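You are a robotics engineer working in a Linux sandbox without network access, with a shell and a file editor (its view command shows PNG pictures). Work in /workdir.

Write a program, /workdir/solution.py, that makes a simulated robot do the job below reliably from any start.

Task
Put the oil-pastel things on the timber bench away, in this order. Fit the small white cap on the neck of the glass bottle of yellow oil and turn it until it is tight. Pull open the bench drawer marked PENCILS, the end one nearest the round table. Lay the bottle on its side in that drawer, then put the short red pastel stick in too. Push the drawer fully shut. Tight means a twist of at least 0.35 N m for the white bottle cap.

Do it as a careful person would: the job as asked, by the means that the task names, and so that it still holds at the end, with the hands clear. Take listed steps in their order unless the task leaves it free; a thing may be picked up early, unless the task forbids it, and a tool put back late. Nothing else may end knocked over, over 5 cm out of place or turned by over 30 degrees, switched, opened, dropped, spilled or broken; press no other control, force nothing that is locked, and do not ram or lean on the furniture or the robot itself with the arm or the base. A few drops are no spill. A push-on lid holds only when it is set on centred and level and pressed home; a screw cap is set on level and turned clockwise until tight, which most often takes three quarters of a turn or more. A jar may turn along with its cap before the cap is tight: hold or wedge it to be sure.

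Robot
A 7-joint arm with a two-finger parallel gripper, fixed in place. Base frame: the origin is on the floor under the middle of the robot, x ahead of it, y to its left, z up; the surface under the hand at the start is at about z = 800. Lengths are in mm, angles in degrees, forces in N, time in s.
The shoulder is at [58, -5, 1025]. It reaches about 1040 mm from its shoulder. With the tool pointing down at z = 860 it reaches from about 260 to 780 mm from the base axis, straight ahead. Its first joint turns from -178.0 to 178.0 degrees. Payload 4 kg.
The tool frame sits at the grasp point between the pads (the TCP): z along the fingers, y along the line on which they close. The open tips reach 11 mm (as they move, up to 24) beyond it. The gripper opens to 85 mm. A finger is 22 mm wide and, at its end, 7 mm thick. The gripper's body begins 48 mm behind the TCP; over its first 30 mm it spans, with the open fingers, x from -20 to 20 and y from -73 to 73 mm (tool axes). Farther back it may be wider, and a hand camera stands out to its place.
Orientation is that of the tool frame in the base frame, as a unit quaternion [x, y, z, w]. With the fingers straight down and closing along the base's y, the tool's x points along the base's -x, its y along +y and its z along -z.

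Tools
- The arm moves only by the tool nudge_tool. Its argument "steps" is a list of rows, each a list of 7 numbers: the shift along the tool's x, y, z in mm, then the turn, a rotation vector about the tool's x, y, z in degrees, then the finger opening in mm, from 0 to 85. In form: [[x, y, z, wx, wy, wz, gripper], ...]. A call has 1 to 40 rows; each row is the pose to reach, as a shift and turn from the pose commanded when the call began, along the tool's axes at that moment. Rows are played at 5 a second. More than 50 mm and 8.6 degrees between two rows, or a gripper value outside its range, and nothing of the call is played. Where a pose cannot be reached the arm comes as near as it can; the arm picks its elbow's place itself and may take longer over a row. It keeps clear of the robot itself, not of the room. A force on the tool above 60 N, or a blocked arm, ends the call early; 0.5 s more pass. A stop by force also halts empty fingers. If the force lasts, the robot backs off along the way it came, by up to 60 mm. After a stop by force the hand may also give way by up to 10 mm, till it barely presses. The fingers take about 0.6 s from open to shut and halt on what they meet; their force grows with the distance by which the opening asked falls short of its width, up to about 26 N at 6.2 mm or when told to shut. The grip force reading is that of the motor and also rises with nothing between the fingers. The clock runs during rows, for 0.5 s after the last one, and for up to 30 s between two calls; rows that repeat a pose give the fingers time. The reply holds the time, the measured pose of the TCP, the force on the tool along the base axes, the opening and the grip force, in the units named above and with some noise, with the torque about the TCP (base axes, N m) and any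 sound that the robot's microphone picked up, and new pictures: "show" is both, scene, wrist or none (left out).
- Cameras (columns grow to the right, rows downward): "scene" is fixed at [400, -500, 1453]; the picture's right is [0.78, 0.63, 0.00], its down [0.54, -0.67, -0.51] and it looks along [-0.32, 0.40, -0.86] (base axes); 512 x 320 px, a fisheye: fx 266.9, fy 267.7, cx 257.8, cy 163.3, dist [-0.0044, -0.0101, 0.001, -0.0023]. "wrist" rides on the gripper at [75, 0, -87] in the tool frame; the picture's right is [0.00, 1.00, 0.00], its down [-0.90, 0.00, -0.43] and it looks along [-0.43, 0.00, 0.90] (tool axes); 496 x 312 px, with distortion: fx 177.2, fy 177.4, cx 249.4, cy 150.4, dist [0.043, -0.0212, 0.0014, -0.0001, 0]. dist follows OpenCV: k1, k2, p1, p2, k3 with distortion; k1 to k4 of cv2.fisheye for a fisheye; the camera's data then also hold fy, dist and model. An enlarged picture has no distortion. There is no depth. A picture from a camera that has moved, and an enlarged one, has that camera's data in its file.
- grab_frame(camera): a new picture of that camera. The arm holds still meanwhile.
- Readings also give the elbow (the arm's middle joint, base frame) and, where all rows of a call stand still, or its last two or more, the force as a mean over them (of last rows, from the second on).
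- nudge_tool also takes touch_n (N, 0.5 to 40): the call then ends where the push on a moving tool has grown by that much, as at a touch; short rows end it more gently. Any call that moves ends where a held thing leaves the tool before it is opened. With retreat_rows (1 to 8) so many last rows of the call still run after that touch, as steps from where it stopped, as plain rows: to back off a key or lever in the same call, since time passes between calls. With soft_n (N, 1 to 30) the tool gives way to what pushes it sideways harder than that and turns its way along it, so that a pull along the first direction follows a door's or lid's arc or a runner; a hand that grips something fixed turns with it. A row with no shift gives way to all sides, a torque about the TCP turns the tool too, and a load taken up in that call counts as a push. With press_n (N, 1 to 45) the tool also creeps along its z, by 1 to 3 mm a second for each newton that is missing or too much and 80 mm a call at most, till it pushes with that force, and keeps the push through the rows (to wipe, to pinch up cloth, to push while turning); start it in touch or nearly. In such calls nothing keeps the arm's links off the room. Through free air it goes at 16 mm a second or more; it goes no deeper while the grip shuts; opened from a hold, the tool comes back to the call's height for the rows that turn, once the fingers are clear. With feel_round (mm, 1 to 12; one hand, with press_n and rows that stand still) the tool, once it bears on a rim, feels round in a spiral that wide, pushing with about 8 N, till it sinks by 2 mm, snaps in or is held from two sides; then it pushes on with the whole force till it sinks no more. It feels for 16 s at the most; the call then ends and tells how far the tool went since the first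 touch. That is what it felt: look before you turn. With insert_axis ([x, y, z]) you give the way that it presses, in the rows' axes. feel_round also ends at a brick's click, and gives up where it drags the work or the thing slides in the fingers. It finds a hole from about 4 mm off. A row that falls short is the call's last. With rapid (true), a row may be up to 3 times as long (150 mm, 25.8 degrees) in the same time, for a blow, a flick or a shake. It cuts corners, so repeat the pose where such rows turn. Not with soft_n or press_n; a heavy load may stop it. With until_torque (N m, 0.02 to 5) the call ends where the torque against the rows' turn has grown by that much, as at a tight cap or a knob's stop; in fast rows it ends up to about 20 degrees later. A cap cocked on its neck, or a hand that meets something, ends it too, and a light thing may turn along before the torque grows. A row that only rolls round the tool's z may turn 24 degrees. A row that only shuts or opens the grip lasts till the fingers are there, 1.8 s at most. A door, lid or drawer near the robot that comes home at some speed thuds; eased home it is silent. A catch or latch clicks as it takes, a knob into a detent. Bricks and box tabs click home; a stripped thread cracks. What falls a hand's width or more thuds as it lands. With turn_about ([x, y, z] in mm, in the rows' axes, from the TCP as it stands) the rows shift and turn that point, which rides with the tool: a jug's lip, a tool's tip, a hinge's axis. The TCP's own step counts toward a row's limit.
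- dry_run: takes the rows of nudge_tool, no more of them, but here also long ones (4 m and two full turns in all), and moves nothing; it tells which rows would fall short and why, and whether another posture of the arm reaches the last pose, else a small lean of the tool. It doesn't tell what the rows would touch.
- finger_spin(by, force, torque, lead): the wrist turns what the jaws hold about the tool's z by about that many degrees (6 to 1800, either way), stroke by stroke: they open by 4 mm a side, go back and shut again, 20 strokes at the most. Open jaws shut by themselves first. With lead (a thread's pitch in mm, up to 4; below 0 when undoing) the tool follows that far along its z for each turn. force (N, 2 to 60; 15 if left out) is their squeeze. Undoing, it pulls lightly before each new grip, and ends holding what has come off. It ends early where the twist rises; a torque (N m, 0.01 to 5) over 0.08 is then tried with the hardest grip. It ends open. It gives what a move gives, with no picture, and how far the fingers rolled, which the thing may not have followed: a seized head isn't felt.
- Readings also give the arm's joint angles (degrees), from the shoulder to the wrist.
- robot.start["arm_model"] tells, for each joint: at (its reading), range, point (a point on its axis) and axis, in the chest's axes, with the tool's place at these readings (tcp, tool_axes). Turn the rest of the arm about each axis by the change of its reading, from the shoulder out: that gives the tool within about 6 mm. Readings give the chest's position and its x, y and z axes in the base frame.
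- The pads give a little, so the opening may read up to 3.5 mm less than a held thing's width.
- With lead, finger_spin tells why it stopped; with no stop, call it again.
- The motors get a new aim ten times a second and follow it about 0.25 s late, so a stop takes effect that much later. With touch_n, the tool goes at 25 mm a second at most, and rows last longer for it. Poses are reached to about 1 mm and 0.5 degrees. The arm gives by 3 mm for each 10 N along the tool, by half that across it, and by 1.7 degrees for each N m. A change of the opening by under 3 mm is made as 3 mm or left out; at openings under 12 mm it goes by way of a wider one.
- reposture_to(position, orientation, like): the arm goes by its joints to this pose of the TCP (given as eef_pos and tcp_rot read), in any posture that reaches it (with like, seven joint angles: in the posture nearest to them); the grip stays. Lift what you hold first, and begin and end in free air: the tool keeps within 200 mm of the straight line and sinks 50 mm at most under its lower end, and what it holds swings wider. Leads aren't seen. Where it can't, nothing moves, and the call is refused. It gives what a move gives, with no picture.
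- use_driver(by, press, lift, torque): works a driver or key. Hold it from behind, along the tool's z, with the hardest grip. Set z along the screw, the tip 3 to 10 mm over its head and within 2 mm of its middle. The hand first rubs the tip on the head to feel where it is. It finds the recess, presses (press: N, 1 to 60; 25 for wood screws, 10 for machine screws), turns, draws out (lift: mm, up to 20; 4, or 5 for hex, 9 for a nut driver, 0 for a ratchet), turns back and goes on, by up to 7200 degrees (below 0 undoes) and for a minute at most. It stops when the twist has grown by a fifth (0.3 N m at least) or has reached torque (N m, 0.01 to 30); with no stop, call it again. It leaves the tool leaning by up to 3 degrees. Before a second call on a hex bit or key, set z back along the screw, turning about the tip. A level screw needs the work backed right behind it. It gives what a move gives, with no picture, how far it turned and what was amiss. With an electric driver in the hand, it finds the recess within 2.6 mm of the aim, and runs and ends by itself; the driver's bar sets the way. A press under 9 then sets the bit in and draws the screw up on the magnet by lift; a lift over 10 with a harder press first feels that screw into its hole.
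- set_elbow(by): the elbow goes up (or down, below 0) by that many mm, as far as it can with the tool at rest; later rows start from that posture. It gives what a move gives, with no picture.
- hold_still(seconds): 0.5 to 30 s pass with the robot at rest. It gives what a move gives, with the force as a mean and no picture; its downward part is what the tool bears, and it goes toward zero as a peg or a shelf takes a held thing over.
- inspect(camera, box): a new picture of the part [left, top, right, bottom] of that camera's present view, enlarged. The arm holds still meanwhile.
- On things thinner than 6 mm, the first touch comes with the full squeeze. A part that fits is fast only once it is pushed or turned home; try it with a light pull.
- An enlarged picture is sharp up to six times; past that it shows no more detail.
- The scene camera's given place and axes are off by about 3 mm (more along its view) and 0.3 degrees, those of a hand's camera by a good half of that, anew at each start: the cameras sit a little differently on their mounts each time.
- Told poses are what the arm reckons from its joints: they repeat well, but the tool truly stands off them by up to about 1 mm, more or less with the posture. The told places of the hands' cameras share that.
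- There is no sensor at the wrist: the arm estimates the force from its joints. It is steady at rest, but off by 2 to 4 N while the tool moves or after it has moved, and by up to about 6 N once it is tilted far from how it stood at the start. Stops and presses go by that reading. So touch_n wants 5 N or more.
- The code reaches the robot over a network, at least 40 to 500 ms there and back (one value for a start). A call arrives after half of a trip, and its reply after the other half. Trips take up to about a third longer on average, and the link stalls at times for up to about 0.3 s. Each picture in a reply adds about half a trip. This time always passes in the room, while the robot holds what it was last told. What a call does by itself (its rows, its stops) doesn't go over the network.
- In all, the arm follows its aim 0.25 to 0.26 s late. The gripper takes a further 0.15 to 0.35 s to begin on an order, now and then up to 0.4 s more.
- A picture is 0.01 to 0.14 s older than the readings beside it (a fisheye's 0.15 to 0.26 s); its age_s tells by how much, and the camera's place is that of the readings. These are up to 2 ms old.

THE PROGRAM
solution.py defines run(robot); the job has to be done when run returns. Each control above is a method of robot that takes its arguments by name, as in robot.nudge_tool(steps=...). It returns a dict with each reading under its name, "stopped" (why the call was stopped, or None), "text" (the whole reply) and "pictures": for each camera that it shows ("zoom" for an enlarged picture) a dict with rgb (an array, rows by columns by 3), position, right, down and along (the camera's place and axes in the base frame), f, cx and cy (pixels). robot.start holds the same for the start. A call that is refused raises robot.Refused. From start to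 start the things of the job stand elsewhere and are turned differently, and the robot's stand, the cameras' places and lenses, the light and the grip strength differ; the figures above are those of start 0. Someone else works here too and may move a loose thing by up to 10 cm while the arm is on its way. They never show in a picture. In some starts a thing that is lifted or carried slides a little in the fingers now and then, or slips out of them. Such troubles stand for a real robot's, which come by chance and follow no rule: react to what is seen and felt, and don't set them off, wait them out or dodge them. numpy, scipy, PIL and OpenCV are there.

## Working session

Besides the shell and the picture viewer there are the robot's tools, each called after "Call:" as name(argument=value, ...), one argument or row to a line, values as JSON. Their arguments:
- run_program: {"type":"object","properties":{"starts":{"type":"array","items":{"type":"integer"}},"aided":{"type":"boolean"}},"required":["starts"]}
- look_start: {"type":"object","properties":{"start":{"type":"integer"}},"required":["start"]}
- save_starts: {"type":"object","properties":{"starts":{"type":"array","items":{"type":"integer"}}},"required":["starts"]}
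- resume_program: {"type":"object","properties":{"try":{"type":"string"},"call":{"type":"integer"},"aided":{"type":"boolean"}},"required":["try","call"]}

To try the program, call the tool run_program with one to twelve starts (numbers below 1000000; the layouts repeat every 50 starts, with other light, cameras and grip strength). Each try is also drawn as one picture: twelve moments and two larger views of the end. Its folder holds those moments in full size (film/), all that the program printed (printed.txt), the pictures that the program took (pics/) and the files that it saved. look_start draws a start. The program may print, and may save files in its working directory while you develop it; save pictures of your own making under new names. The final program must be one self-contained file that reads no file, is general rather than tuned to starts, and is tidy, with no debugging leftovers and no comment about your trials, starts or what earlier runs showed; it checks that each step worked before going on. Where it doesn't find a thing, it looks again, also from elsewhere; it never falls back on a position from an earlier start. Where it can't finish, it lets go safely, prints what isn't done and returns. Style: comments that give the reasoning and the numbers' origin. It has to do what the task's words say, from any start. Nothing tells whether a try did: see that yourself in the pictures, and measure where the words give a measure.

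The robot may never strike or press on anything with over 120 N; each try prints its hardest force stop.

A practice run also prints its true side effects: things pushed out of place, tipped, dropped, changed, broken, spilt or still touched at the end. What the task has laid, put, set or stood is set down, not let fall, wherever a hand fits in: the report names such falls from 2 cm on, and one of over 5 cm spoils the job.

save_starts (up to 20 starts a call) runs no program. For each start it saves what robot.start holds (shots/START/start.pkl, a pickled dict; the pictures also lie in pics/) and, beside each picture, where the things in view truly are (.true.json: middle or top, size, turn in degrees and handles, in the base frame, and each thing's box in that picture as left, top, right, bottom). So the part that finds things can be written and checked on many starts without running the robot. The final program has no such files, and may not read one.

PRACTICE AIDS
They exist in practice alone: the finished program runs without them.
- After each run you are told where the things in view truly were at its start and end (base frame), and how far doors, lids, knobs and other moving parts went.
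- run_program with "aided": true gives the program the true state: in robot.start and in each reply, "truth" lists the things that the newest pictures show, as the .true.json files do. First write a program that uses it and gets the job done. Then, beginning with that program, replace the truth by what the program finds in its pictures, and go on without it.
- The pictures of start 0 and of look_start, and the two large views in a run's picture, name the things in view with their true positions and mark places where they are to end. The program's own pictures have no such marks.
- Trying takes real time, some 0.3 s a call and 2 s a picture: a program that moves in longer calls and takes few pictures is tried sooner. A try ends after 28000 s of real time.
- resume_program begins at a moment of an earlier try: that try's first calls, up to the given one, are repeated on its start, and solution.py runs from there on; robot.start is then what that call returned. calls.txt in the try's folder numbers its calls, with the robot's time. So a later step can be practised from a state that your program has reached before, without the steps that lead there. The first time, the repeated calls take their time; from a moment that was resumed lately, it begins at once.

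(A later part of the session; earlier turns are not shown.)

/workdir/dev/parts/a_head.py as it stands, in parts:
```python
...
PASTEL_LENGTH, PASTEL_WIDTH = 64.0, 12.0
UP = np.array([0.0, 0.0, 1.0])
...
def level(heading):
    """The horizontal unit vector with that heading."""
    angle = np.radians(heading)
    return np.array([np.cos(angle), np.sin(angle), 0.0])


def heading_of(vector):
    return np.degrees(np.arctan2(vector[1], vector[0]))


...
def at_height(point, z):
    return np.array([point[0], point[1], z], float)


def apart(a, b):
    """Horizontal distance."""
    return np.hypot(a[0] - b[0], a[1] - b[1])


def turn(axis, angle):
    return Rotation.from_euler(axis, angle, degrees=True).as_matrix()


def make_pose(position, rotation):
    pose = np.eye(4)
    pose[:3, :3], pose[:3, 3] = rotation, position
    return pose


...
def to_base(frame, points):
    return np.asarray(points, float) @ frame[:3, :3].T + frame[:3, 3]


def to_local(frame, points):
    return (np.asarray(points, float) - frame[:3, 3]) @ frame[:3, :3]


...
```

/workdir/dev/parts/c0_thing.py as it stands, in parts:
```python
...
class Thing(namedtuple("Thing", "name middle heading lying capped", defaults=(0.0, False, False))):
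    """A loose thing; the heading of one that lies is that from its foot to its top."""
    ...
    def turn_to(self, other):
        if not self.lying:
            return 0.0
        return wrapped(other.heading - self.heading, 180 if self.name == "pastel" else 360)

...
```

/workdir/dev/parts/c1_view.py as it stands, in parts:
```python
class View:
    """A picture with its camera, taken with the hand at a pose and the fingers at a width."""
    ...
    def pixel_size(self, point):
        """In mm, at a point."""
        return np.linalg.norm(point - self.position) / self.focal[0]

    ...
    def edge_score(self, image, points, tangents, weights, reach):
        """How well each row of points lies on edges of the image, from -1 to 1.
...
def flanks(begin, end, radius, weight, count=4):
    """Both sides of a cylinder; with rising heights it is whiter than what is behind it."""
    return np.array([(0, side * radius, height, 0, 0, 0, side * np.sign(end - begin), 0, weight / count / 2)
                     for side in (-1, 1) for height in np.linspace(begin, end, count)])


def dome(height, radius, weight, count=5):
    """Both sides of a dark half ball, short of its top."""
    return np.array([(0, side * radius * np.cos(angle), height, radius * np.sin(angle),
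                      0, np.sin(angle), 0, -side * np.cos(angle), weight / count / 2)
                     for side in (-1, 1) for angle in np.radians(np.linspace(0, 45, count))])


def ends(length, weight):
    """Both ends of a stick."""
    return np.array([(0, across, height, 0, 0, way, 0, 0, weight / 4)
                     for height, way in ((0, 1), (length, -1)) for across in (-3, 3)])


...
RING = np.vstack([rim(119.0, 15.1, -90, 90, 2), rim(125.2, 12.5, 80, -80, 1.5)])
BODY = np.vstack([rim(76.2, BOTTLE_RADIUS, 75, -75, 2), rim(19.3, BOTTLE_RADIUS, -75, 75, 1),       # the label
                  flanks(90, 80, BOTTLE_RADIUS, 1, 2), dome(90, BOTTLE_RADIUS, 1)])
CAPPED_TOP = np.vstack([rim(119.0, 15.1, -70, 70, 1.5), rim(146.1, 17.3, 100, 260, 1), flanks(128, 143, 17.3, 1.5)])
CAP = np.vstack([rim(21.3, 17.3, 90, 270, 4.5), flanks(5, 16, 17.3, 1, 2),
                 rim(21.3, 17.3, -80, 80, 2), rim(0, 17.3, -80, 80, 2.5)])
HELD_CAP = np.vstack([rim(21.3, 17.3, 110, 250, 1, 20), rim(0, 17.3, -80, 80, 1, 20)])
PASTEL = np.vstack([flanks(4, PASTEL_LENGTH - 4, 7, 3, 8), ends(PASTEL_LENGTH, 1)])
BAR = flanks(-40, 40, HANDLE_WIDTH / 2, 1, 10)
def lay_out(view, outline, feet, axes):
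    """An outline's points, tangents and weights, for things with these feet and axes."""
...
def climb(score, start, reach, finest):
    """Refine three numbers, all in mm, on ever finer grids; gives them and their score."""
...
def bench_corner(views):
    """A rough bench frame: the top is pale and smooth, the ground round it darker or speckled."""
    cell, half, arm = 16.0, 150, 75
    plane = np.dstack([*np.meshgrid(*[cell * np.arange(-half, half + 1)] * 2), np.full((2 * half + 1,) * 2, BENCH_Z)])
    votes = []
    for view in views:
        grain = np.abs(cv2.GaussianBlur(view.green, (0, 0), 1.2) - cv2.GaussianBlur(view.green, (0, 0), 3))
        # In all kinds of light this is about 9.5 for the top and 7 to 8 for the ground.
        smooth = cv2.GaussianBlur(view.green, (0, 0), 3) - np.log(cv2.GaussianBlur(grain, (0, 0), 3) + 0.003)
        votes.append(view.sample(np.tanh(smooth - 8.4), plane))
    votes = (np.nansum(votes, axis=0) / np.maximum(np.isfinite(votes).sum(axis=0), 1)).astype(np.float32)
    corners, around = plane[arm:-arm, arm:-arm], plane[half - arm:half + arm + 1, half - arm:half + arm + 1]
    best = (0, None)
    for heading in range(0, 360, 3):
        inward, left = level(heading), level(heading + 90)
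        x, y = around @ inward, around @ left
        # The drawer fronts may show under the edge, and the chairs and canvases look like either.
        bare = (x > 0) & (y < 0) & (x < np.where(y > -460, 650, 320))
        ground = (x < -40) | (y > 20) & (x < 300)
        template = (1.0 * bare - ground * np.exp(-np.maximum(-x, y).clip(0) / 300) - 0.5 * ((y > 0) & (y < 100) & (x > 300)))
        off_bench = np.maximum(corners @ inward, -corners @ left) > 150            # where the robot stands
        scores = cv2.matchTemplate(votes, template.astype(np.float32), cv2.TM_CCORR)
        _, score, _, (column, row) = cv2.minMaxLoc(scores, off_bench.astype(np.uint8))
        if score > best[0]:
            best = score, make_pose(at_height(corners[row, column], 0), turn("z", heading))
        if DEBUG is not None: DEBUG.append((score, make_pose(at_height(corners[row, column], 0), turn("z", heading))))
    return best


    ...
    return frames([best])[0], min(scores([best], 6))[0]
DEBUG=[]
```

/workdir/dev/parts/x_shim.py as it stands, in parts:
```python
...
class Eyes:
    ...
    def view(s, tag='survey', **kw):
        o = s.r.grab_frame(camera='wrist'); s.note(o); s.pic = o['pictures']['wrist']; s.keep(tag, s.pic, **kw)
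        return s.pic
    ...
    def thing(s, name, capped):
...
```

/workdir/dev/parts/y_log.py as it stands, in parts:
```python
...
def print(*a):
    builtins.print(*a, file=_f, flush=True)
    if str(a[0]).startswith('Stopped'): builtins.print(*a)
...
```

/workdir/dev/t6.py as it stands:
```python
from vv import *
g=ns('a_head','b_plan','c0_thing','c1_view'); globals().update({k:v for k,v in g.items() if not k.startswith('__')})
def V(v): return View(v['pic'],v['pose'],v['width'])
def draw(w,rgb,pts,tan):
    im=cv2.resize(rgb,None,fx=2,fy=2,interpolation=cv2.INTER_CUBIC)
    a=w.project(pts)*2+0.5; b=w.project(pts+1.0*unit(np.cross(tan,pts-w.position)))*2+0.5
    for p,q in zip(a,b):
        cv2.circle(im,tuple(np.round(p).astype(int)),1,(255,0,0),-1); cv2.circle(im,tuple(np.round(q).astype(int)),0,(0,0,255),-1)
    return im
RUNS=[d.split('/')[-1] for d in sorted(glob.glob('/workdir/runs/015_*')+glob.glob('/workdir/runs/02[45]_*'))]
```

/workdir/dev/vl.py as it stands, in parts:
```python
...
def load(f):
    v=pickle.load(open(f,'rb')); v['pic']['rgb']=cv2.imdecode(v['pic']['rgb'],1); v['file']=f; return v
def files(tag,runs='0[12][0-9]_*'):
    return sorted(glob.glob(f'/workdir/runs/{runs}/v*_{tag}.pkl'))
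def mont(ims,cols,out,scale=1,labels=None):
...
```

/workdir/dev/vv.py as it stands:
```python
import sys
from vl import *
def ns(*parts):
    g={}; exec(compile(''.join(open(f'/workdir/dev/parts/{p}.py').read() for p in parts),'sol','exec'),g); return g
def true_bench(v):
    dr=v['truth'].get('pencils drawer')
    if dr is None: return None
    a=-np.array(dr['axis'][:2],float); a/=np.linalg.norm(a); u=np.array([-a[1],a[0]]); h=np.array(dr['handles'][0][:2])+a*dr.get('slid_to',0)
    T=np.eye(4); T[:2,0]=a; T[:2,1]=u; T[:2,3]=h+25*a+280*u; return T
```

```bash
cd /workdir/dev/parts; python - <<'E'
s=open('c1_view.py').read()
s=s.replace("DEBUG=[]\n","")
s=s.replace('''        if DEBUG is not None: DEBUG.append((score, make_pose(at_height(corners[row, column], 0), turn("z", heading))))
''','')
s+='''

def moved(thing, tries):
    """The middles and headings of a thing moved by rows of x, y and a third number:
    up for one that stands, and for one that lies, how far its end swings."""
    return (thing.middle + tries * (1, 1, not thing.lying),
            thing.heading + np.degrees(tries[:, 2] / thing.footprint) * thing.lying)


def rate(view, thing, tries, reach, outline=None):
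    """How well a picture shows the thing at each of those places."""
    if outline is None:
        outline = {"cap": CAP, "pastel": PASTEL, "bottle": np.vstack([BODY, CAPPED_TOP if thing.capped else RING])}[thing.name]
    middles, headings = moved(thing, tries)
    angles = np.radians(headings)
    axes = np.column_stack([np.cos(angles), np.sin(angles), 0 * angles]) if thing.lying else UP
    image = view.red if thing.name == "pastel" else view.white
    return view.edge_score(image, *lay_out(view, outline, middles - thing.length / 2 * axes, axes), reach)


def fit(view, thing, reach, outline=None):
    """The thing as it best fits a picture near its given place, and the score."""
    finest = max(0.5, 1.2 * view.pixel_size(thing.middle))

    def score(tries, step):
        # Its height is known, but for the few mm that the camera may be off.
        return rate(view, thing, tries, step, outline) - 0.001 * (tries[:, 2] * (not thing.lying)) ** 2
    best, quality = climb(score, np.zeros(3), reach, finest)
    (middle,), (heading,) = moved(thing, best[None])
    return thing._replace(middle=middle, heading=heading), quality


def scan(view, thing, places, count):
    """The likeliest few of many places for a thing, all well apart."""
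    headings = np.arange(0, 180 if thing.name == "pastel" else 360, 15) if thing.lying else [0]
    swings = np.radians(headings) * thing.footprint
    tries = np.vstack([np.column_stack([places[:, :2] - thing.middle[:2], np.full(len(places), swing)]) for swing in swings])
    scores = np.concatenate([rate(view, thing, part, 4.0) for part in np.array_split(tries, 1 + len(tries) // 8000)])
    found = []
    for _ in range(count):
        best = np.argmax(scores)
        (middle,), (heading,) = moved(thing, tries[best, None])
        found.append(fit(view, thing._replace(middle=middle, heading=heading), 4.0))
        scores[np.linalg.norm(tries[:, :2] - tries[best, :2], axis=1) < 25] = -1
    return sorted(found, key=lambda pair: -pair[1])
'''
open('c1_view.py','w').write(s)
E
cd ..; cat >> t6.py <<'E'
NAMES = {"bottle": "linseed oil bottle", "cap": "white bottle cap", "pastel": "dark red pastel"}
def true_thing(v,name):
    t=v['truth'].get(NAMES[name]); capped=v['capped']
    if t is None: return None
    c=np.array(t['centre'],float)
    if name=='pastel': return Thing(name,c,t['yaw']+90,True)
    if name=='bottle' and t['tilt']>60:
        k=np.array(v['truth'][NAMES['cap']]['centre'])-c; h=heading_of(k)
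        return Thing(name,c+2*level(h),h,True,capped)
    if name=='bottle': return Thing(name,at_height(c,800+(147 if capped else 143)/2),capped=capped)
    return Thing(name,c)
E
cat > t10.py <<'E'
from t6 import *
import time
for r in RUNS:
    v=load(files('search',r)[0]); B=true_bench(v); w=V(v); out=[]
    G=to_base(B,[(x,y,800) for x in range(12,620,4) for y in range(-720,-10,4) if x<325 or y>-468])
    for name in ('bottle','cap','pastel'):
        t=true_thing(v,name); t0=time.time()
        if t is None: out.append('none'); continue
        c=scan(w,t._replace(heading=0),G,4)
        good=[(k,s) for k,s in c if apart(k.middle,t.middle)<12]; bad=[(k,s) for k,s in c if apart(k.middle,t.middle)>=12]
        out.append(f"{name[:3]} {good[0][1] if good else 0:.2f} e{apart(good[0][0].middle,t.middle) if good else 0:4.1f} bad {bad[0][1]:.2f}@{to_local(B,bad[0][0].middle)[:2].round().astype(int).tolist()} {time.time()-t0:.1f}s".ljust(44))
    print(r[4:].ljust(9),*out)
E
python t10.py
```

```text
start0    bot 0.77 e 1.0 bad 0.31@[213, -33] 0.3s      cap 0.75 e 2.0 bad 0.50@[40, -268] 0.2s      pas 0.34 e 4.1 bad 0.24@[110, -492] 1.2s    
start101  bot 0.71 e 0.4 bad 0.26@[455, -444] 0.3s     cap 0.69 e 0.9 bad 0.37@[304, -700] 0.2s     pas 0.66 e 0.7 bad 0.37@[301, -243] 1.2s    
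start102  bot 0.63 e 8.6 bad 0.31@[295, -42] 0.3s      cap 0.66 e 6.0 bad 0.62@[286, -70] 0.2s      pas 0.68 e 3.2 bad 0.31@[359, -360] 1.2s    
start103  bot 0.59 e 0.6 bad 0.32@[423, -28] 0.3s      cap 0.71 e 0.5 bad 0.35@[16, -498] 0.2s      pas 0.67 e 1.7 bad 0.42@[61, -529] 1.2s     
start104  bot 0.72 e 5.1 bad 0.23@[131, -30] 0.3s      cap 0.67 e 8.1 bad 0.50@[394, -330] 0.2s     pas 0.66 e 7.1 bad 0.32@[43, -187] 1.2s     
start105  bot 0.74 e 3.0 bad 0.26@[161, -30] 0.3s      cap 0.67 e 5.1 bad 0.51@[228, -230] 0.2s     pas 0.62 e 3.0 bad 0.28@[80, -158] 1.2s     
start106  bot 0.77 e 4.0 bad 0.28@[209, -39] 0.3s      cap 0.71 e 4.8 bad 0.39@[86, -184] 0.2s      pas 0.62 e 3.1 bad 0.30@[202, -308] 1.2s    
start107  bot 0.51 e 2.0 bad 0.27@[457, -449] 0.3s     cap 0.69 e 2.2 bad 0.57@[26, -88] 0.2s       pas 0.00 e 0.0 bad 0.09@[372, -12] 1.2s     
start108  bot 0.71 e 2.8 bad 0.30@[446, -21] 0.3s      cap 0.57 e 4.1 bad 0.48@[398, -264] 0.2s     pas 0.59 e 3.0 bad 0.35@[242, -132] 1.2s    
start109  bot 0.77 e 2.9 bad 0.27@[455, -443] 0.3s     cap 0.74 e 3.1 bad 0.37@[183, -204] 0.2s     pas 0.69 e 4.3 bad 0.31@[252, -442] 1.2s    
start110  bot 0.69 e 2.8 bad 0.35@[451, -7] 0.3s       cap 0.66 e 1.1 bad 0.38@[21, -177] 0.2s      pas 0.69 e 2.3 bad 0.41@[241, -301] 1.2s    
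start15   bot 0.73 e 1.4 bad 0.31@[445, -12] 0.3s      cap 0.72 e 2.8 bad 0.37@[302, -698] 0.2s     pas 0.70 e 3.2 bad 0.37@[310, -156] 1.2s    
start108  bot 0.71 e 2.8 bad 0.31@[449, -20] 0.3s      cap 0.56 e 2.2 bad 0.48@[398, -264] 0.2s     pas 0.59 e 2.0 bad 0.32@[208, -151] 1.2s    
start111  bot 0.71 e 1.4 bad 0.32@[211, -26] 0.3s      cap 0.67 e 1.0 bad 0.49@[306, -104] 0.2s     pas 0.61 e 1.4 bad 0.35@[162, -240] 1.2s    
start112  bot 0.49 e 1.2 bad 0.32@[445, -13] 0.3s      cap 0.69 e 1.3 bad 0.61@[292, -13] 0.2s      pas 0.69 e 1.3 bad 0.38@[33, -287] 1.2s     
start113  bot 0.80 e 4.7 bad 0.24@[561, -11] 0.3s      cap 0.77 e 5.0 bad 0.46@[438, -134] 0.2s     pas 0.68 e 5.6 bad 0.34@[259, -233] 1.2s    
start114  bot 0.68 e 4.2 bad 0.26@[402, -164] 0.3s     cap 0.74 e 4.7 bad 0.45@[507, -204] 0.2s     pas 0.63 e 4.7 bad 0.31@[126, -160] 1.2s    
start115  bot 0.69 e 1.0 bad 0.33@[425, -30] 0.4s      cap 0.67 e 2.8 bad 0.42@[76, -684] 0.2s      pas 0.64 e 1.4 bad 0.35@[314, -152] 1.1s    
start116  bot 0.25 e 3.6 bad 0.31@[273, -11] 0.3s      cap 0.61 e 4.0 bad 0.41@[497, -211] 0.2s     pas 0.69 e 5.0 bad 0.30@[360, -268] 1.2s    
start117  bot 0.73 e 2.0 bad 0.34@[214, -32] 0.3s      cap 0.69 e 3.0 bad 0.38@[237, -335] 0.2s     pas 0.68 e 3.2 bad 0.29@[122, -148] 1.2s    
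start118  bot 0.60 e 2.5 bad 0.34@[448, -19] 0.3s      cap 0.61 e 1.1 bad 0.43@[360, -79] 0.2s      pas 0.62 e 3.1 bad 0.33@[398, -440] 1.3s    
start119  bot 0.00 e 0.0 bad 0.29@[252, -15] 0.3s      cap 0.68 e 2.2 bad 0.41@[506, -216] 0.2s     pas 0.70 e 3.2 bad 0.21@[291, -272] 1.2s    
start120  bot 0.79 e 2.0 bad 0.25@[209, -26] 0.3s      cap 0.70 e 1.0 bad 0.47@[389, -283] 0.2s     pas 0.69 e 2.0 bad 0.40@[241, -272] 1.2s    
start121  bot 0.72 e 1.4 bad 0.38@[213, -38] 0.4s      cap 0.67 e 3.2 bad 0.35@[100, -207] 0.2s     pas 0.68 e 3.6 bad 0.39@[340, -206] 1.2s    
start122  bot 0.73 e 0.9 bad 0.22@[129, -239] 0.4s     cap 0.68 e 1.8 bad 0.45@[493, -79] 0.2s      pas 0.63 e 2.2 bad 0.34@[95, -261] 1.2s     
start123  bot 0.71 e 3.6 bad 0.35@[217, -38] 0.3s      cap 0.70 e 2.0 bad 0.49@[316, -84] 0.2s      pas 0.28 e 2.8 bad 0.22@[252, -512] 1.2s    
start124  bot 0.74 e 1.4 bad 0.36@[211, -27] 0.3s      cap 0.66 e 4.2 bad 0.45@[349, -367] 0.2s     pas 0.64 e 3.2 bad 0.31@[148, -376] 1.2s    
start125  bot 0.80 e 0.5 bad 0.38@[446, -10] 0.3s      cap 0.49 e 1.4 bad 0.42@[429, -163] 0.2s     pas 0.73 e 4.2 bad 0.24@[95, -582] 1.2s     
```

```bash
cd /workdir/dev; cat > t11.py <<'E'
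from t6 import *
import time,sys
rng=np.random.default_rng(0)
for tag in sys.argv[1:]:
    name=tag.split('_')[1]; R=[]
    for f in files(tag,'02[45]_*')+files(tag,'015_*'):
        v=load(f); w=V(v); t=true_thing(v,name)
        if t is None: continue
        s0=t._replace(middle=t.middle+np.r_[rng.uniform(-8,8,2),0],heading=t.heading+rng.uniform(-12,12)*t.lying)
        k,s=fit(w,s0,8.0)
        G=t.middle+np.array([(x,y,0) for x in range(-100,101,4) for y in range(-100,101,4) if np.hypot(x,y)>(45 if name=='pastel' else 25)])
        c=[x for x in scan(w,t,G,3) if apart(x[0].middle,t.middle)>(40 if name=='pastel' else 15)]
        R.append((s,c[0][1] if c else 0,*(k.middle-t.middle),t.turn_to(k),np.linalg.norm(w.position-t.middle),t.lying,lab(f)))
    A=np.array([r[:-1] for r in R],float); np.set_printoptions(precision=2,suppress=True,linewidth=150)
    print(tag,len(R),'score pct 0/5/50',np.percentile(A[:,0],[0,5,50]),'false 50/95/100',np.percentile(A[:,1],[50,95,100]),'err rms',np.sqrt((A[:,2:6]**2).mean(0)),'mean',A[:,2:6].mean(0))
    for i in np.argsort(A[:,0])[:6]: print('   low',R[i][-1],A[i])
    for i in np.argsort(-A[:,1])[:3]: print('   false',R[i][-1],A[i])
    for i in np.argsort(-np.hypot(A[:,2],A[:,3]))[:4]: print('   err',R[i][-1],A[i])
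E
(python t11.py far_cap zoom_cap far_pastel zoom_pastel > /tmp/a.txt &  python t11.py far_bottle zoom_bottle > /tmp/b.txt; wait); cat /tmp/a.txt /tmp/b.txt
```

```text
far_cap 28 score pct 0/5/50 [0.64 0.67 0.73] false 50/95/100 [0.21 0.28 0.32] err rms [2.02 1.73 0.92 0.  ] mean [ 0.06 -0.46  0.11  0.  ]
   low 118:006 [  0.64   0.22  -0.15  -0.86   0.25   0.   440.01   0.  ]
   low 108:006 [  0.67   0.19   1.05   0.77   0.25   0.   440.29   0.  ]
   low 108:006 [  0.67   0.18   1.19   0.82   0.25   0.   440.04   0.  ]
   low 106:006 [  0.67   0.26  -2.31   2.32   0.25   0.   507.33   0.  ]
   low 110:006 [  0.69   0.19  -2.32   1.11   0.5    0.   436.34   0.  ]
   low 116:006 [  0.69   0.18  -1.45   2.76  -0.25   0.   440.04   0.  ]
   false 0:006 [  0.76   0.32   0.09   0.82   0.25   0.   485.33   0.  ]
   false 125:006 [  0.7    0.28   0.99  -0.62  -1.75   0.   435.84   0.  ]
   false 107:006 [  0.73   0.27   0.44  -3.43  -0.25   0.   478.06   0.  ]
   err 104:006 [  0.73   0.23   5.22   0.93   1.     0.   504.56   0.  ]
   err 121:006 [  0.72   0.21  -1.46  -4.59  -0.25   0.   485.4    0.  ]
   err 113:006 [  0.78   0.2    3.46  -1.95   0.5    0.   422.54   0.  ]
   err 15:006 [  0.76   0.18  -2.79  -2.53  -0.75   0.   436.18   0.  ]
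zoom_cap 63 score pct 0/5/50 [0.58 0.7  0.74] false 50/95/100 [0.14 0.2  0.24] err rms [1.15 1.28 1.46 0.  ] mean [-0.04 -0.13  0.45  0.  ]
   low 117:019 [  0.58   0.12   0.19  -0.37   0.75   0.   163.75   0.  ]
   low 125:019 [  0.69   0.13  -1.34  -0.87  -2.25   0.   160.14   0.  ]
   low 125:017 [  0.7    0.18  -1.7   -0.99  -2.5    0.   187.54   0.  ]
   low 125:015 [  0.7    0.21  -2.45  -0.32  -1.     0.   323.12   0.  ]
   low 124:019 [  0.71   0.12  -1.6    0.75   3.75   0.   161.16   0.  ]
   low 124:025 [  0.71   0.19  -0.84  -0.     3.25   0.   159.36   0.  ]
   false 121:015 [  0.72   0.24  -1.25  -3.49   2.5    0.   307.48   0.  ]
   false 125:015 [  0.7    0.21  -2.45  -0.32  -1.     0.   323.12   0.  ]
   false 120:015 [  0.77   0.21   0.22   0.43   2.5    0.   307.31   0.  ]
   err 121:015 [  0.72   0.24  -1.25  -3.49   2.5    0.   307.48   0.  ]
   err 121:023 [  0.72   0.14   0.61  -3.1   -1.     0.   188.12   0.  ]
   err 121:021 [  0.73   0.15   0.34  -3.04   0.25   0.   302.85   0.  ]
   err 121:025 [  0.71   0.11   0.48  -2.69  -0.5    0.   159.24   0.  ]
far_pastel 28 score pct 0/5/50 [0.   0.28 0.61] false 50/95/100 [0.   0.15 0.17] err rms [11.37 11.39  0.   13.55] mean [-1.77 -2.08  0.    2.65]
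   low 107:007 [  0.     0.03 -58.53 -59.66   0.    71.66 470.6    1.  ]
   low 123:007 [  0.24   0.13   0.55   0.28   0.     0.78 467.6    1.  ]
   low 0:007 [  0.36   0.17  -1.     1.13   0.     0.36 452.5    1.  ]
   low 125:007 [  0.47   0.     2.55   1.81   0.     0.2  557.3    1.  ]
   low 108:007 [  0.47   0.     0.93   1.69   0.    -0.9  451.24   1.  ]
   low 108:007 [  0.48   0.     0.76   1.64   0.    -0.52 451.09   1.  ]
   false 0:007 [  0.36   0.17  -1.     1.13   0.     0.36 452.5    1.  ]
   false 104:007 [  0.61   0.16   5.13   1.61   0.     0.25 466.17   1.  ]
   false 123:007 [  0.24   0.13   0.55   0.28   0.     0.78 467.6    1.  ]
   err 107:007 [  0.     0.03 -58.53 -59.66   0.    71.66 470.6    1.  ]
   err 118:007 [  0.58   0.     7.44   0.94   0.    -0.29 543.15   1.  ]
   err 104:007 [  0.61   0.16   5.13   1.61   0.     0.25 466.17   1.  ]
   err 113:007 [  0.66   0.     4.87  -0.88   0.    -0.22 448.04   1.  ]
zoom_pastel 81 score pct 0/5/50 [0.4  0.43 0.48] false 50/95/100 [0. 0. 0.] err rms [1.8  1.41 0.   0.52] mean [-0.08  0.26  0.    0.03]
   low 125:049 [  0.4    0.    -0.18   2.74   0.     0.64 192.82   1.  ]
   low 120:055 [  0.42   0.    -0.82  -2.27   0.     0.44 193.38   1.  ]
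   low 119:043 [  0.43   0.     0.22  -0.3    0.     0.2  309.2    1.  ]
   low 121:049 [  0.43   0.    -0.33   0.54   0.    -1.29 309.82   1.  ]
   low 117:049 [  0.43   0.     0.49  -0.05   0.     0.91 200.79   1.  ]
   low 125:039 [  0.43   0.    -0.39  -0.44   0.    -0.16 196.42   1.  ]
   false 108:037 [  0.51   0.     0.42   0.97   0.    -0.89 318.66   1.  ]
   false 108:039 [  0.49   0.     0.4    0.11   0.    -0.56 195.18   1.  ]
   false 108:041 [  0.47   0.    -0.15   0.91   0.    -0.38 167.02   1.  ]
   err 111:045 [  0.47   0.    -1.78   4.98   0.     0.76 192.47   1.  ]
   err 112:041 [  0.5    0.    -4.78   2.18   0.    -0.59 164.32   1.  ]
   err 118:047 [  0.5    0.    -4.42  -2.13   0.    -0.35 163.1    1.  ]
   err 113:037 [  0.71   0.     3.86   1.41   0.    -0.54 333.54   1.  ]
far_bottle 28 score pct 0/5/50 [0.26 0.33 0.69] false 50/95/100 [0.18 0.23 0.24] err rms [1.96 1.55 1.65 0.  ] mean [ 0.29 -0.02 -1.3   0.  ]
   low 116:005 [  0.26   0.14  -1.45   2.51  -0.25   0.   525.48   0.  ]
   low 119:005 [  0.27   0.13   1.94  -0.78  -0.75   0.   527.62   0.  ]
   low 112:005 [  0.43   0.21  -0.79  -1.08  -1.25   0.   453.49   0.  ]
   low 107:005 [  0.52   0.2    0.19  -2.68  -2.75   0.   440.95   0.  ]
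   low 102:005 [  0.58   0.22   3.63  -2.35   0.75   0.   467.31   0.  ]
   low 103:005 [  0.59   0.2   -0.01  -1.06  -0.75   0.   362.66   0.  ]
   false 122:005 [  0.71   0.24  -0.23  -0.77  -0.75   0.   480.31   0.  ]
   false 118:005 [  0.63   0.23   0.1    1.64  -2.5    0.   451.36   0.  ]
   false 102:005 [  0.58   0.22   3.63  -2.35   0.75   0.   467.31   0.  ]
   err 104:005 [  0.7    0.16   4.47  -0.32  -0.5    0.   438.43   0.  ]
   err 102:005 [  0.58   0.22   3.63  -2.35   0.75   0.   467.31   0.  ]
   err 113:005 [  0.78   0.16   3.46  -1.2   -0.5    0.   438.83   0.  ]
   err 106:005 [  0.71   0.16  -2.06   2.82  -1.5    0.   418.44   0.  ]
zoom_bottle 135 score pct 0/5/50 [0.15 0.31 0.65] false 50/95/100 [0.18 0.28 0.35] err rms [1.72 1.45 1.6  0.86] mean [ 0.17 -0.18 -0.67  0.12]
   low 123:041 [  0.15   0.21  -4.9   -2.13   0.     2.67 416.03   1.  ]
   low 124:041 [  0.2    0.22   1.28   3.57   0.     5.33 416.05   1.  ]
   low 111:041 [  0.27   0.16   0.86   0.84   0.    -0.28 415.07   1.  ]
   low 121:041 [  0.27   0.21   2.07  -6.17   0.     3.01 414.34   1.  ]
   low 120:041 [  0.28   0.21  -3.32   1.19   0.     1.98 415.55   1.  ]
   low 119:035 [  0.31   0.21  -1.11  -1.5    0.     0.2  415.12   1.  ]
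   false 120:013 [  0.7    0.35   0.63  -0.39  -0.25   0.   155.78   0.  ]
   false 114:013 [  0.61   0.31   1.65   0.44   0.5    0.   155.22   0.  ]
   false 125:013 [  0.69   0.29   1.35  -0.45  -2.75   0.   156.72   0.  ]
   err 121:041 [  0.27   0.21   2.07  -6.17   0.     3.01 414.34   1.  ]
   err 112:013 [  0.42   0.25   5.5    3.31  -5.75   0.   155.57   0.  ]
   err 125:035 [  0.46   0.28   2.43   5.7    0.    -4.43 425.89   1.  ]
   err 113:035 [  0.45   0.28   4.25   3.36   0.     3.55 425.86   1.  ]
```

```bash
cd /workdir/dev; cat > t12.py <<'E'
from t6 import *
ims=[];L=[]
for r,n in [('112','013'),('112','005'),('116','005'),('123','041'),('125','035'),('113','035'),('111','045'),('112','041'),('120','013')]:
    f=glob.glob(f'/workdir/runs/02[45]_start{r}/v{n}_*')[0]; v=load(f); w=V(v); name=f.split('_')[-1][:-4]; t=true_thing(v,name)
    k,s=fit(w,t,8.0)
    O={"cap": CAP, "pastel": PASTEL, "bottle": np.vstack([BODY, CAPPED_TOP if t.capped else RING])}[name]
    ax=level(k.heading) if k.lying else UP
    P,T,_=lay_out(w,O,(k.middle-k.length/2*ax)[None],ax); ims.append(draw(w,v['pic']['rgb'],P[0],T[0])[:,196:796]); L.append(f'{r}:{n} {s:.2f} {(k.middle-t.middle).round(1)}')
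mont(ims,3,'../view/a.png',labels=L,scale=0.8)
E
python t12.py
```

```text
(no output)
```

View /workdir/view/a.png

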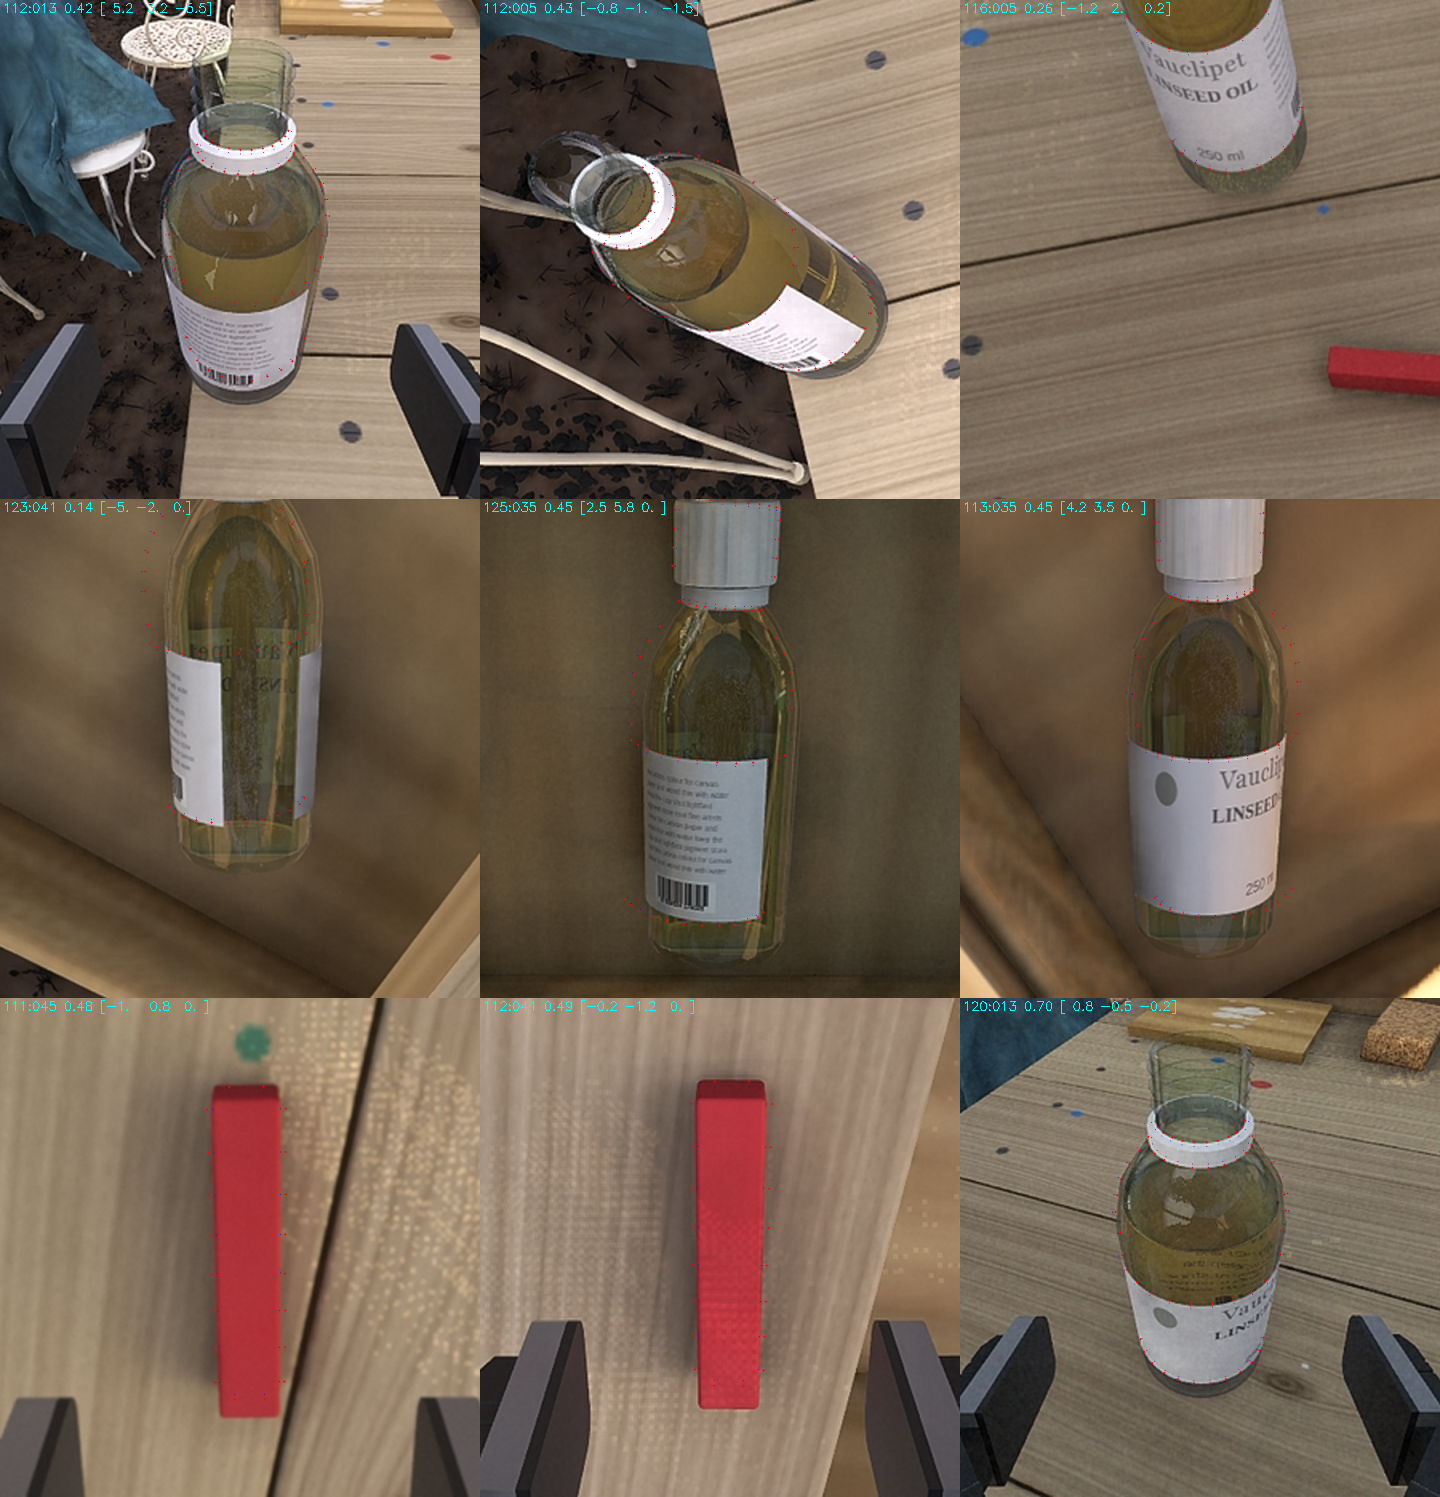

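```bash
cd /workdir/dev/parts; python - <<'E'
s=open('c1_view.py').read()
s=s.replace('''    """Both ends of a stick."""
    return np.array([(0, across, height, 0, 0, way, 0, 0, weight / 4)
                     for height, way in ((0, 1), (length, -1)) for across in (-3, 3)])''','''    """The upper and lower edges at both ends of a square stick."""
    return np.array([(near, across, height, 0, 0, way, 0, 0, weight / 8)
                     for height, way in ((0, 1), (length, -1)) for near in (-5, 5) for across in (-3, 3)])''')
s=s.replace("flanks(4, PASTEL_LENGTH - 4, 7, 3, 8), ends(PASTEL_LENGTH, 1)","flanks(4, PASTEL_LENGTH - 4, 6.8, 2, 8), ends(PASTEL_LENGTH, 1)")
s=s.replace("np.linspace(0, 45, count)","np.linspace(0, 35, count)")
s=s.replace("finest = max(0.5, 1.2 * view.pixel_size(thing.middle))","finest = max(2.0 if thing.lying else 0.5, 1.2 * view.pixel_size(thing.middle))")
s=s.replace("- 0.001 * (tries","- 0.003 * (tries")
open('c1_view.py','w').write(s)
E
cd ..; (python t11.py zoom_cap zoom_pastel > /tmp/a.txt &  python t11.py zoom_bottle > /tmp/b.txt; wait); cat /tmp/a.txt /tmp/b.txt | grep -v false\ 1
cat > t13.py <<'E'
from t6 import *
np.set_printoptions(precision=2,suppress=True,linewidth=170)
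ims=[];L=[]
for f in files('heldzoom','02[45]_*')+files('heldzoom','015_*'):
    v=load(f); w=View(v['pic'],v['pose'],85); c=true_thing(v,'cap'); b=true_thing(v,'bottle')
    ims.append(v['pic']['rgb'][:,98:398]); L.append(lab(f))
    def f3(t,O,k):
        p,s=climb(lambda tr,r: rate(w,t,tr,r,O)-k*tr[:,2]**2,np.array([1.,-1,1]),2,0.25); return p,s
    R=v['pose'][:3,:3]
    pc,sc=f3(c,HELD_CAP,0); pr,sr=f3(b,RING,0); pb,sb=f3(b,np.vstack([RING,BODY]),0)
    print(lab(f),'cap',pc@R,round(sc,2),'ring',pr@R,round(sr,2),'bottle',pb@R,round(sb,2),'diff',((pc-pr)@R)[:2],((pc-pb)@R)[:2],'held',to_local(v['pose'],c.middle),to_local(v['pose'],b.middle))
mont(ims[:15],5,'../view/a.png',labels=L)
E
python t13.py
```

```text
zoom_cap 63 score pct 0/5/50 [0.58 0.69 0.73] false 50/95/100 [0.14 0.2  0.23] err rms [1.17 1.27 1.05 0.  ] mean [-0.03 -0.14  0.29  0.  ]
   low 117:019 [  0.58   0.13   0.19  -0.43   0.75   0.   163.75   0.  ]
   low 125:019 [  0.68   0.13  -1.42  -0.69  -2.     0.   160.14   0.  ]
   low 124:019 [  0.69   0.12  -1.9    0.42   2.5    0.   161.16   0.  ]
   low 125:017 [  0.69   0.18  -1.53  -0.57  -1.5    0.   187.54   0.  ]
   low 124:025 [  0.69   0.18  -0.67  -0.19   2.75   0.   159.36   0.  ]
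   low 125:015 [  0.7    0.21  -2.48  -0.05  -0.5    0.   323.12   0.  ]
   err 121:015 [  0.71   0.23  -1.44  -3.54   1.25   0.   307.48   0.  ]
   err 121:023 [  0.72   0.14   0.61  -3.12  -1.     0.   188.12   0.  ]
   err 121:021 [  0.73   0.14   0.46  -3.14  -0.25   0.   302.85   0.  ]
   err 121:025 [  0.71   0.1    0.46  -2.78  -0.5    0.   159.24   0.  ]
zoom_pastel 81 score pct 0/5/50 [0.7  0.71 0.75] false 50/95/100 [0.   0.   0.22] err rms [1.64 1.13 0.   0.65] mean [ 0.08  0.    0.   -0.05]
   low 118:039 [  0.7    0.    -2.22  -0.62   0.    -0.1  194.01   1.  ]
   low 125:047 [  0.71   0.     0.75  -0.83   0.    -0.41 163.39   1.  ]
   low 124:047 [  0.71   0.    -1.15   1.24   0.     0.77 163.81   1.  ]
   low 125:045 [  0.71   0.     0.72  -0.76   0.    -0.93 191.67   1.  ]
   low 118:041 [  0.71   0.    -2.06  -0.06   0.     0.61 167.56   1.  ]
   low 124:049 [  0.71   0.     0.77   1.38   0.     0.26 193.2    1.  ]
   err 113:037 [  0.79   0.     4.15   0.95   0.    -0.91 333.54   1.  ]
   err 113:039 [  0.78   0.     3.78   1.09   0.    -0.31 196.68   1.  ]
   err 111:043 [  0.75   0.    -2.     2.76   0.     1.64 312.42   1.  ]
   err 113:041 [  0.78   0.     3.37   0.12   0.    -0.21 169.23   1.  ]
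zoom_bottle 135 score pct 0/5/50 [0.21 0.4  0.66] false 50/95/100 [0.18 0.33 0.48] err rms [1.61 1.39 1.26 0.89] mean [ 0.15 -0.19 -0.54 -0.04]
   low 123:041 [  0.21   0.31   3.31   0.87   0.     0.82 416.03   1.  ]
   low 124:041 [  0.27   0.28  -2.39  -2.68   0.    -5.09 416.05   1.  ]
   low 121:041 [  0.33   0.34   1.78  -4.62   0.    -0.48 414.34   1.  ]
   low 111:041 [  0.35   0.25   0.83   1.02   0.    -1.24 415.07   1.  ]
   low 117:041 [  0.36   0.27   1.33  -0.44   0.    -0.09 415.36   1.  ]
   low 119:035 [  0.38   0.3   -1.07  -1.59   0.     2.54 415.12   1.  ]
   err 125:035 [  0.58   0.48   2.52   6.08   0.    -5.03 425.89   1.  ]
   err 113:035 [  0.55   0.46   4.62   4.08   0.     4.11 425.86   1.  ]
   err 121:041 [  0.33   0.34   1.78  -4.62   0.    -0.48 414.34   1.  ]
   err 124:035 [  0.53   0.15  -4.22  -0.94   0.75   0.   287.16   0.  ]
108:023 cap [ 0.3   2.66 -0.13] 0.56 ring [ 0.43  1.71 -1.38] 0.79 bottle [-1.25  1.59  3.12] 0.4 diff [-0.13  0.94] [1.55 1.07] held [ 0.12 -0.82 15.1 ] [ -1.52  -0.33 122.6 ]
111:029 cap [-0.02  1.7  -1.38] 0.54 ring [-0.18  2.12 -1.13] 0.81 bottle [-1.88  2.11  3.87] 0.4 diff [ 0.16 -0.42] [ 1.86 -0.41] held [ 1.24 -0.49 10.8 ] [  0.73  -1.09 122.3 ]
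112:023 cap [-1.47  1.08 -0.5 ] 0.57 ring [-1.41  0.52 -0.38] 0.86 bottle [-1.8   0.54  1.38] 0.46 diff [-0.06  0.56] [0.33 0.54] held [-0.27  0.42 15.3 ] [  0.67   0.07 122.8 ]
113:023 cap [0.69 1.36 1.87] 0.67 ring [ 1.76  0.95 -0.13] 0.85 bottle [0.04 1.01 4.87] 0.42 diff [-1.07  0.42] [0.65 0.35] held [-0.05  0.19 15.7 ] [ -0.7    2.02 123.2 ]
114:023 cap [-0.22  2.57  0.01] 0.52 ring [ 1.08  1.43 -3.12] 0.83 bottle [-0.59  1.38  2.01] 0.42 diff [-1.3   1.13] [0.36 1.19] held [-1.78 -0.9  14.5 ] [  0.25  -0.38 123.  ]
115:017 cap [-0.99  1.3  -0.01] 0.56 ring [ 0.03  1.26 -1.87] 0.82 bottle [-1.5   1.26  2.37] 0.44 diff [-1.02  0.04] [0.51 0.04] held [ 0.89  0.38 14.61] [  0.36  -0.64 122.1 ]
117:029 cap [-1.63 -0.38  0.76] 0.65 ring [-0.38 -0.94 -0.75] 0.86 bottle [-1.54 -1.    3.01] 0.42 diff [-1.26  0.55] [-0.1   0.62] held [-0.11 -0.11 16.4 ] [  0.36  -0.01 123.9 ]
118:023 cap [-1.31 -1.09 -1.74] 0.62 ring [-0.72 -0.68 -1.87] 0.85 bottle [-1.72 -0.5   0.64] 0.44 diff [-0.6  -0.42] [ 0.4 -0.6] held [ 1.6   0.01 15.89] [  1.18   0.96 124.39]
119:023 cap [-0.06 -0.28  1.5 ] 0.64 ring [ 1.32 -0.96  1.87] 0.87 bottle [ 1.05 -0.9   2.87] 0.47 diff [-1.39  0.69] [-1.12  0.62] held [ 0.05  0.46 15.4 ] [ -3.4    0.6  123.91]
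120:029 cap [-1.03 -1.46  0.51] 0.62 ring [-0.44 -1.99  0.13] 0.87 bottle [-1.42 -2.1   3.01] 0.48 diff [-0.59  0.52] [0.39 0.64] held [-0.59  0.21 15.2 ] [ -1.37   2.09 123.71]
121:029 cap [-2.71 -0.91  2.36] 0.62 ring [-1.28 -0.61  0.37] 0.82 bottle [-2.87 -0.6   4.49] 0.41 diff [-1.43 -0.3 ] [ 0.16 -0.31] held [-0.57  0.24 15.5 ] [  0.09  -0.48 123.  ]
122:023 cap [-0.51  0.37 -0.75] 0.59 ring [-0.52  1.   -1.62] 0.8 bottle [-1.42  1.01  1.01] 0.4 diff [ 0.01 -0.63] [ 0.92 -0.64] held [-0.82  0.12 15.5 ] [  0.58  -0.33 124.  ]
123:029 cap [-1.68  0.93  4.01] 0.69 ring [-1.26  0.57  2.51] 0.86 bottle [-2.04  0.51  5.13] 0.43 diff [-0.42  0.36] [0.36 0.43] held [-0.28  0.25 15.5 ] [  0.12  -0.02 124.  ]
124:029 cap [ 0.49 -1.13 -4.  ] 0.54 ring [ 0.27 -0.25 -2.88] 0.82 bottle [-0.08 -0.27 -1.87] 0.42 diff [ 0.22 -0.87] [ 0.57 -0.86] held [ 0.21  0.66 13.1 ] [ -0.17   0.05 124.6 ]
125:023 cap [-2.03 -0.91  4.51] 0.57 ring [-1.19 -1.7   3.38] 0.88 bottle [-2.07 -1.78  6.01] 0.51 diff [-0.84  0.79] [0.04 0.87] held [-1.18 -0.55 14.6 ] [ -0.79   1.44 123.1 ]
```

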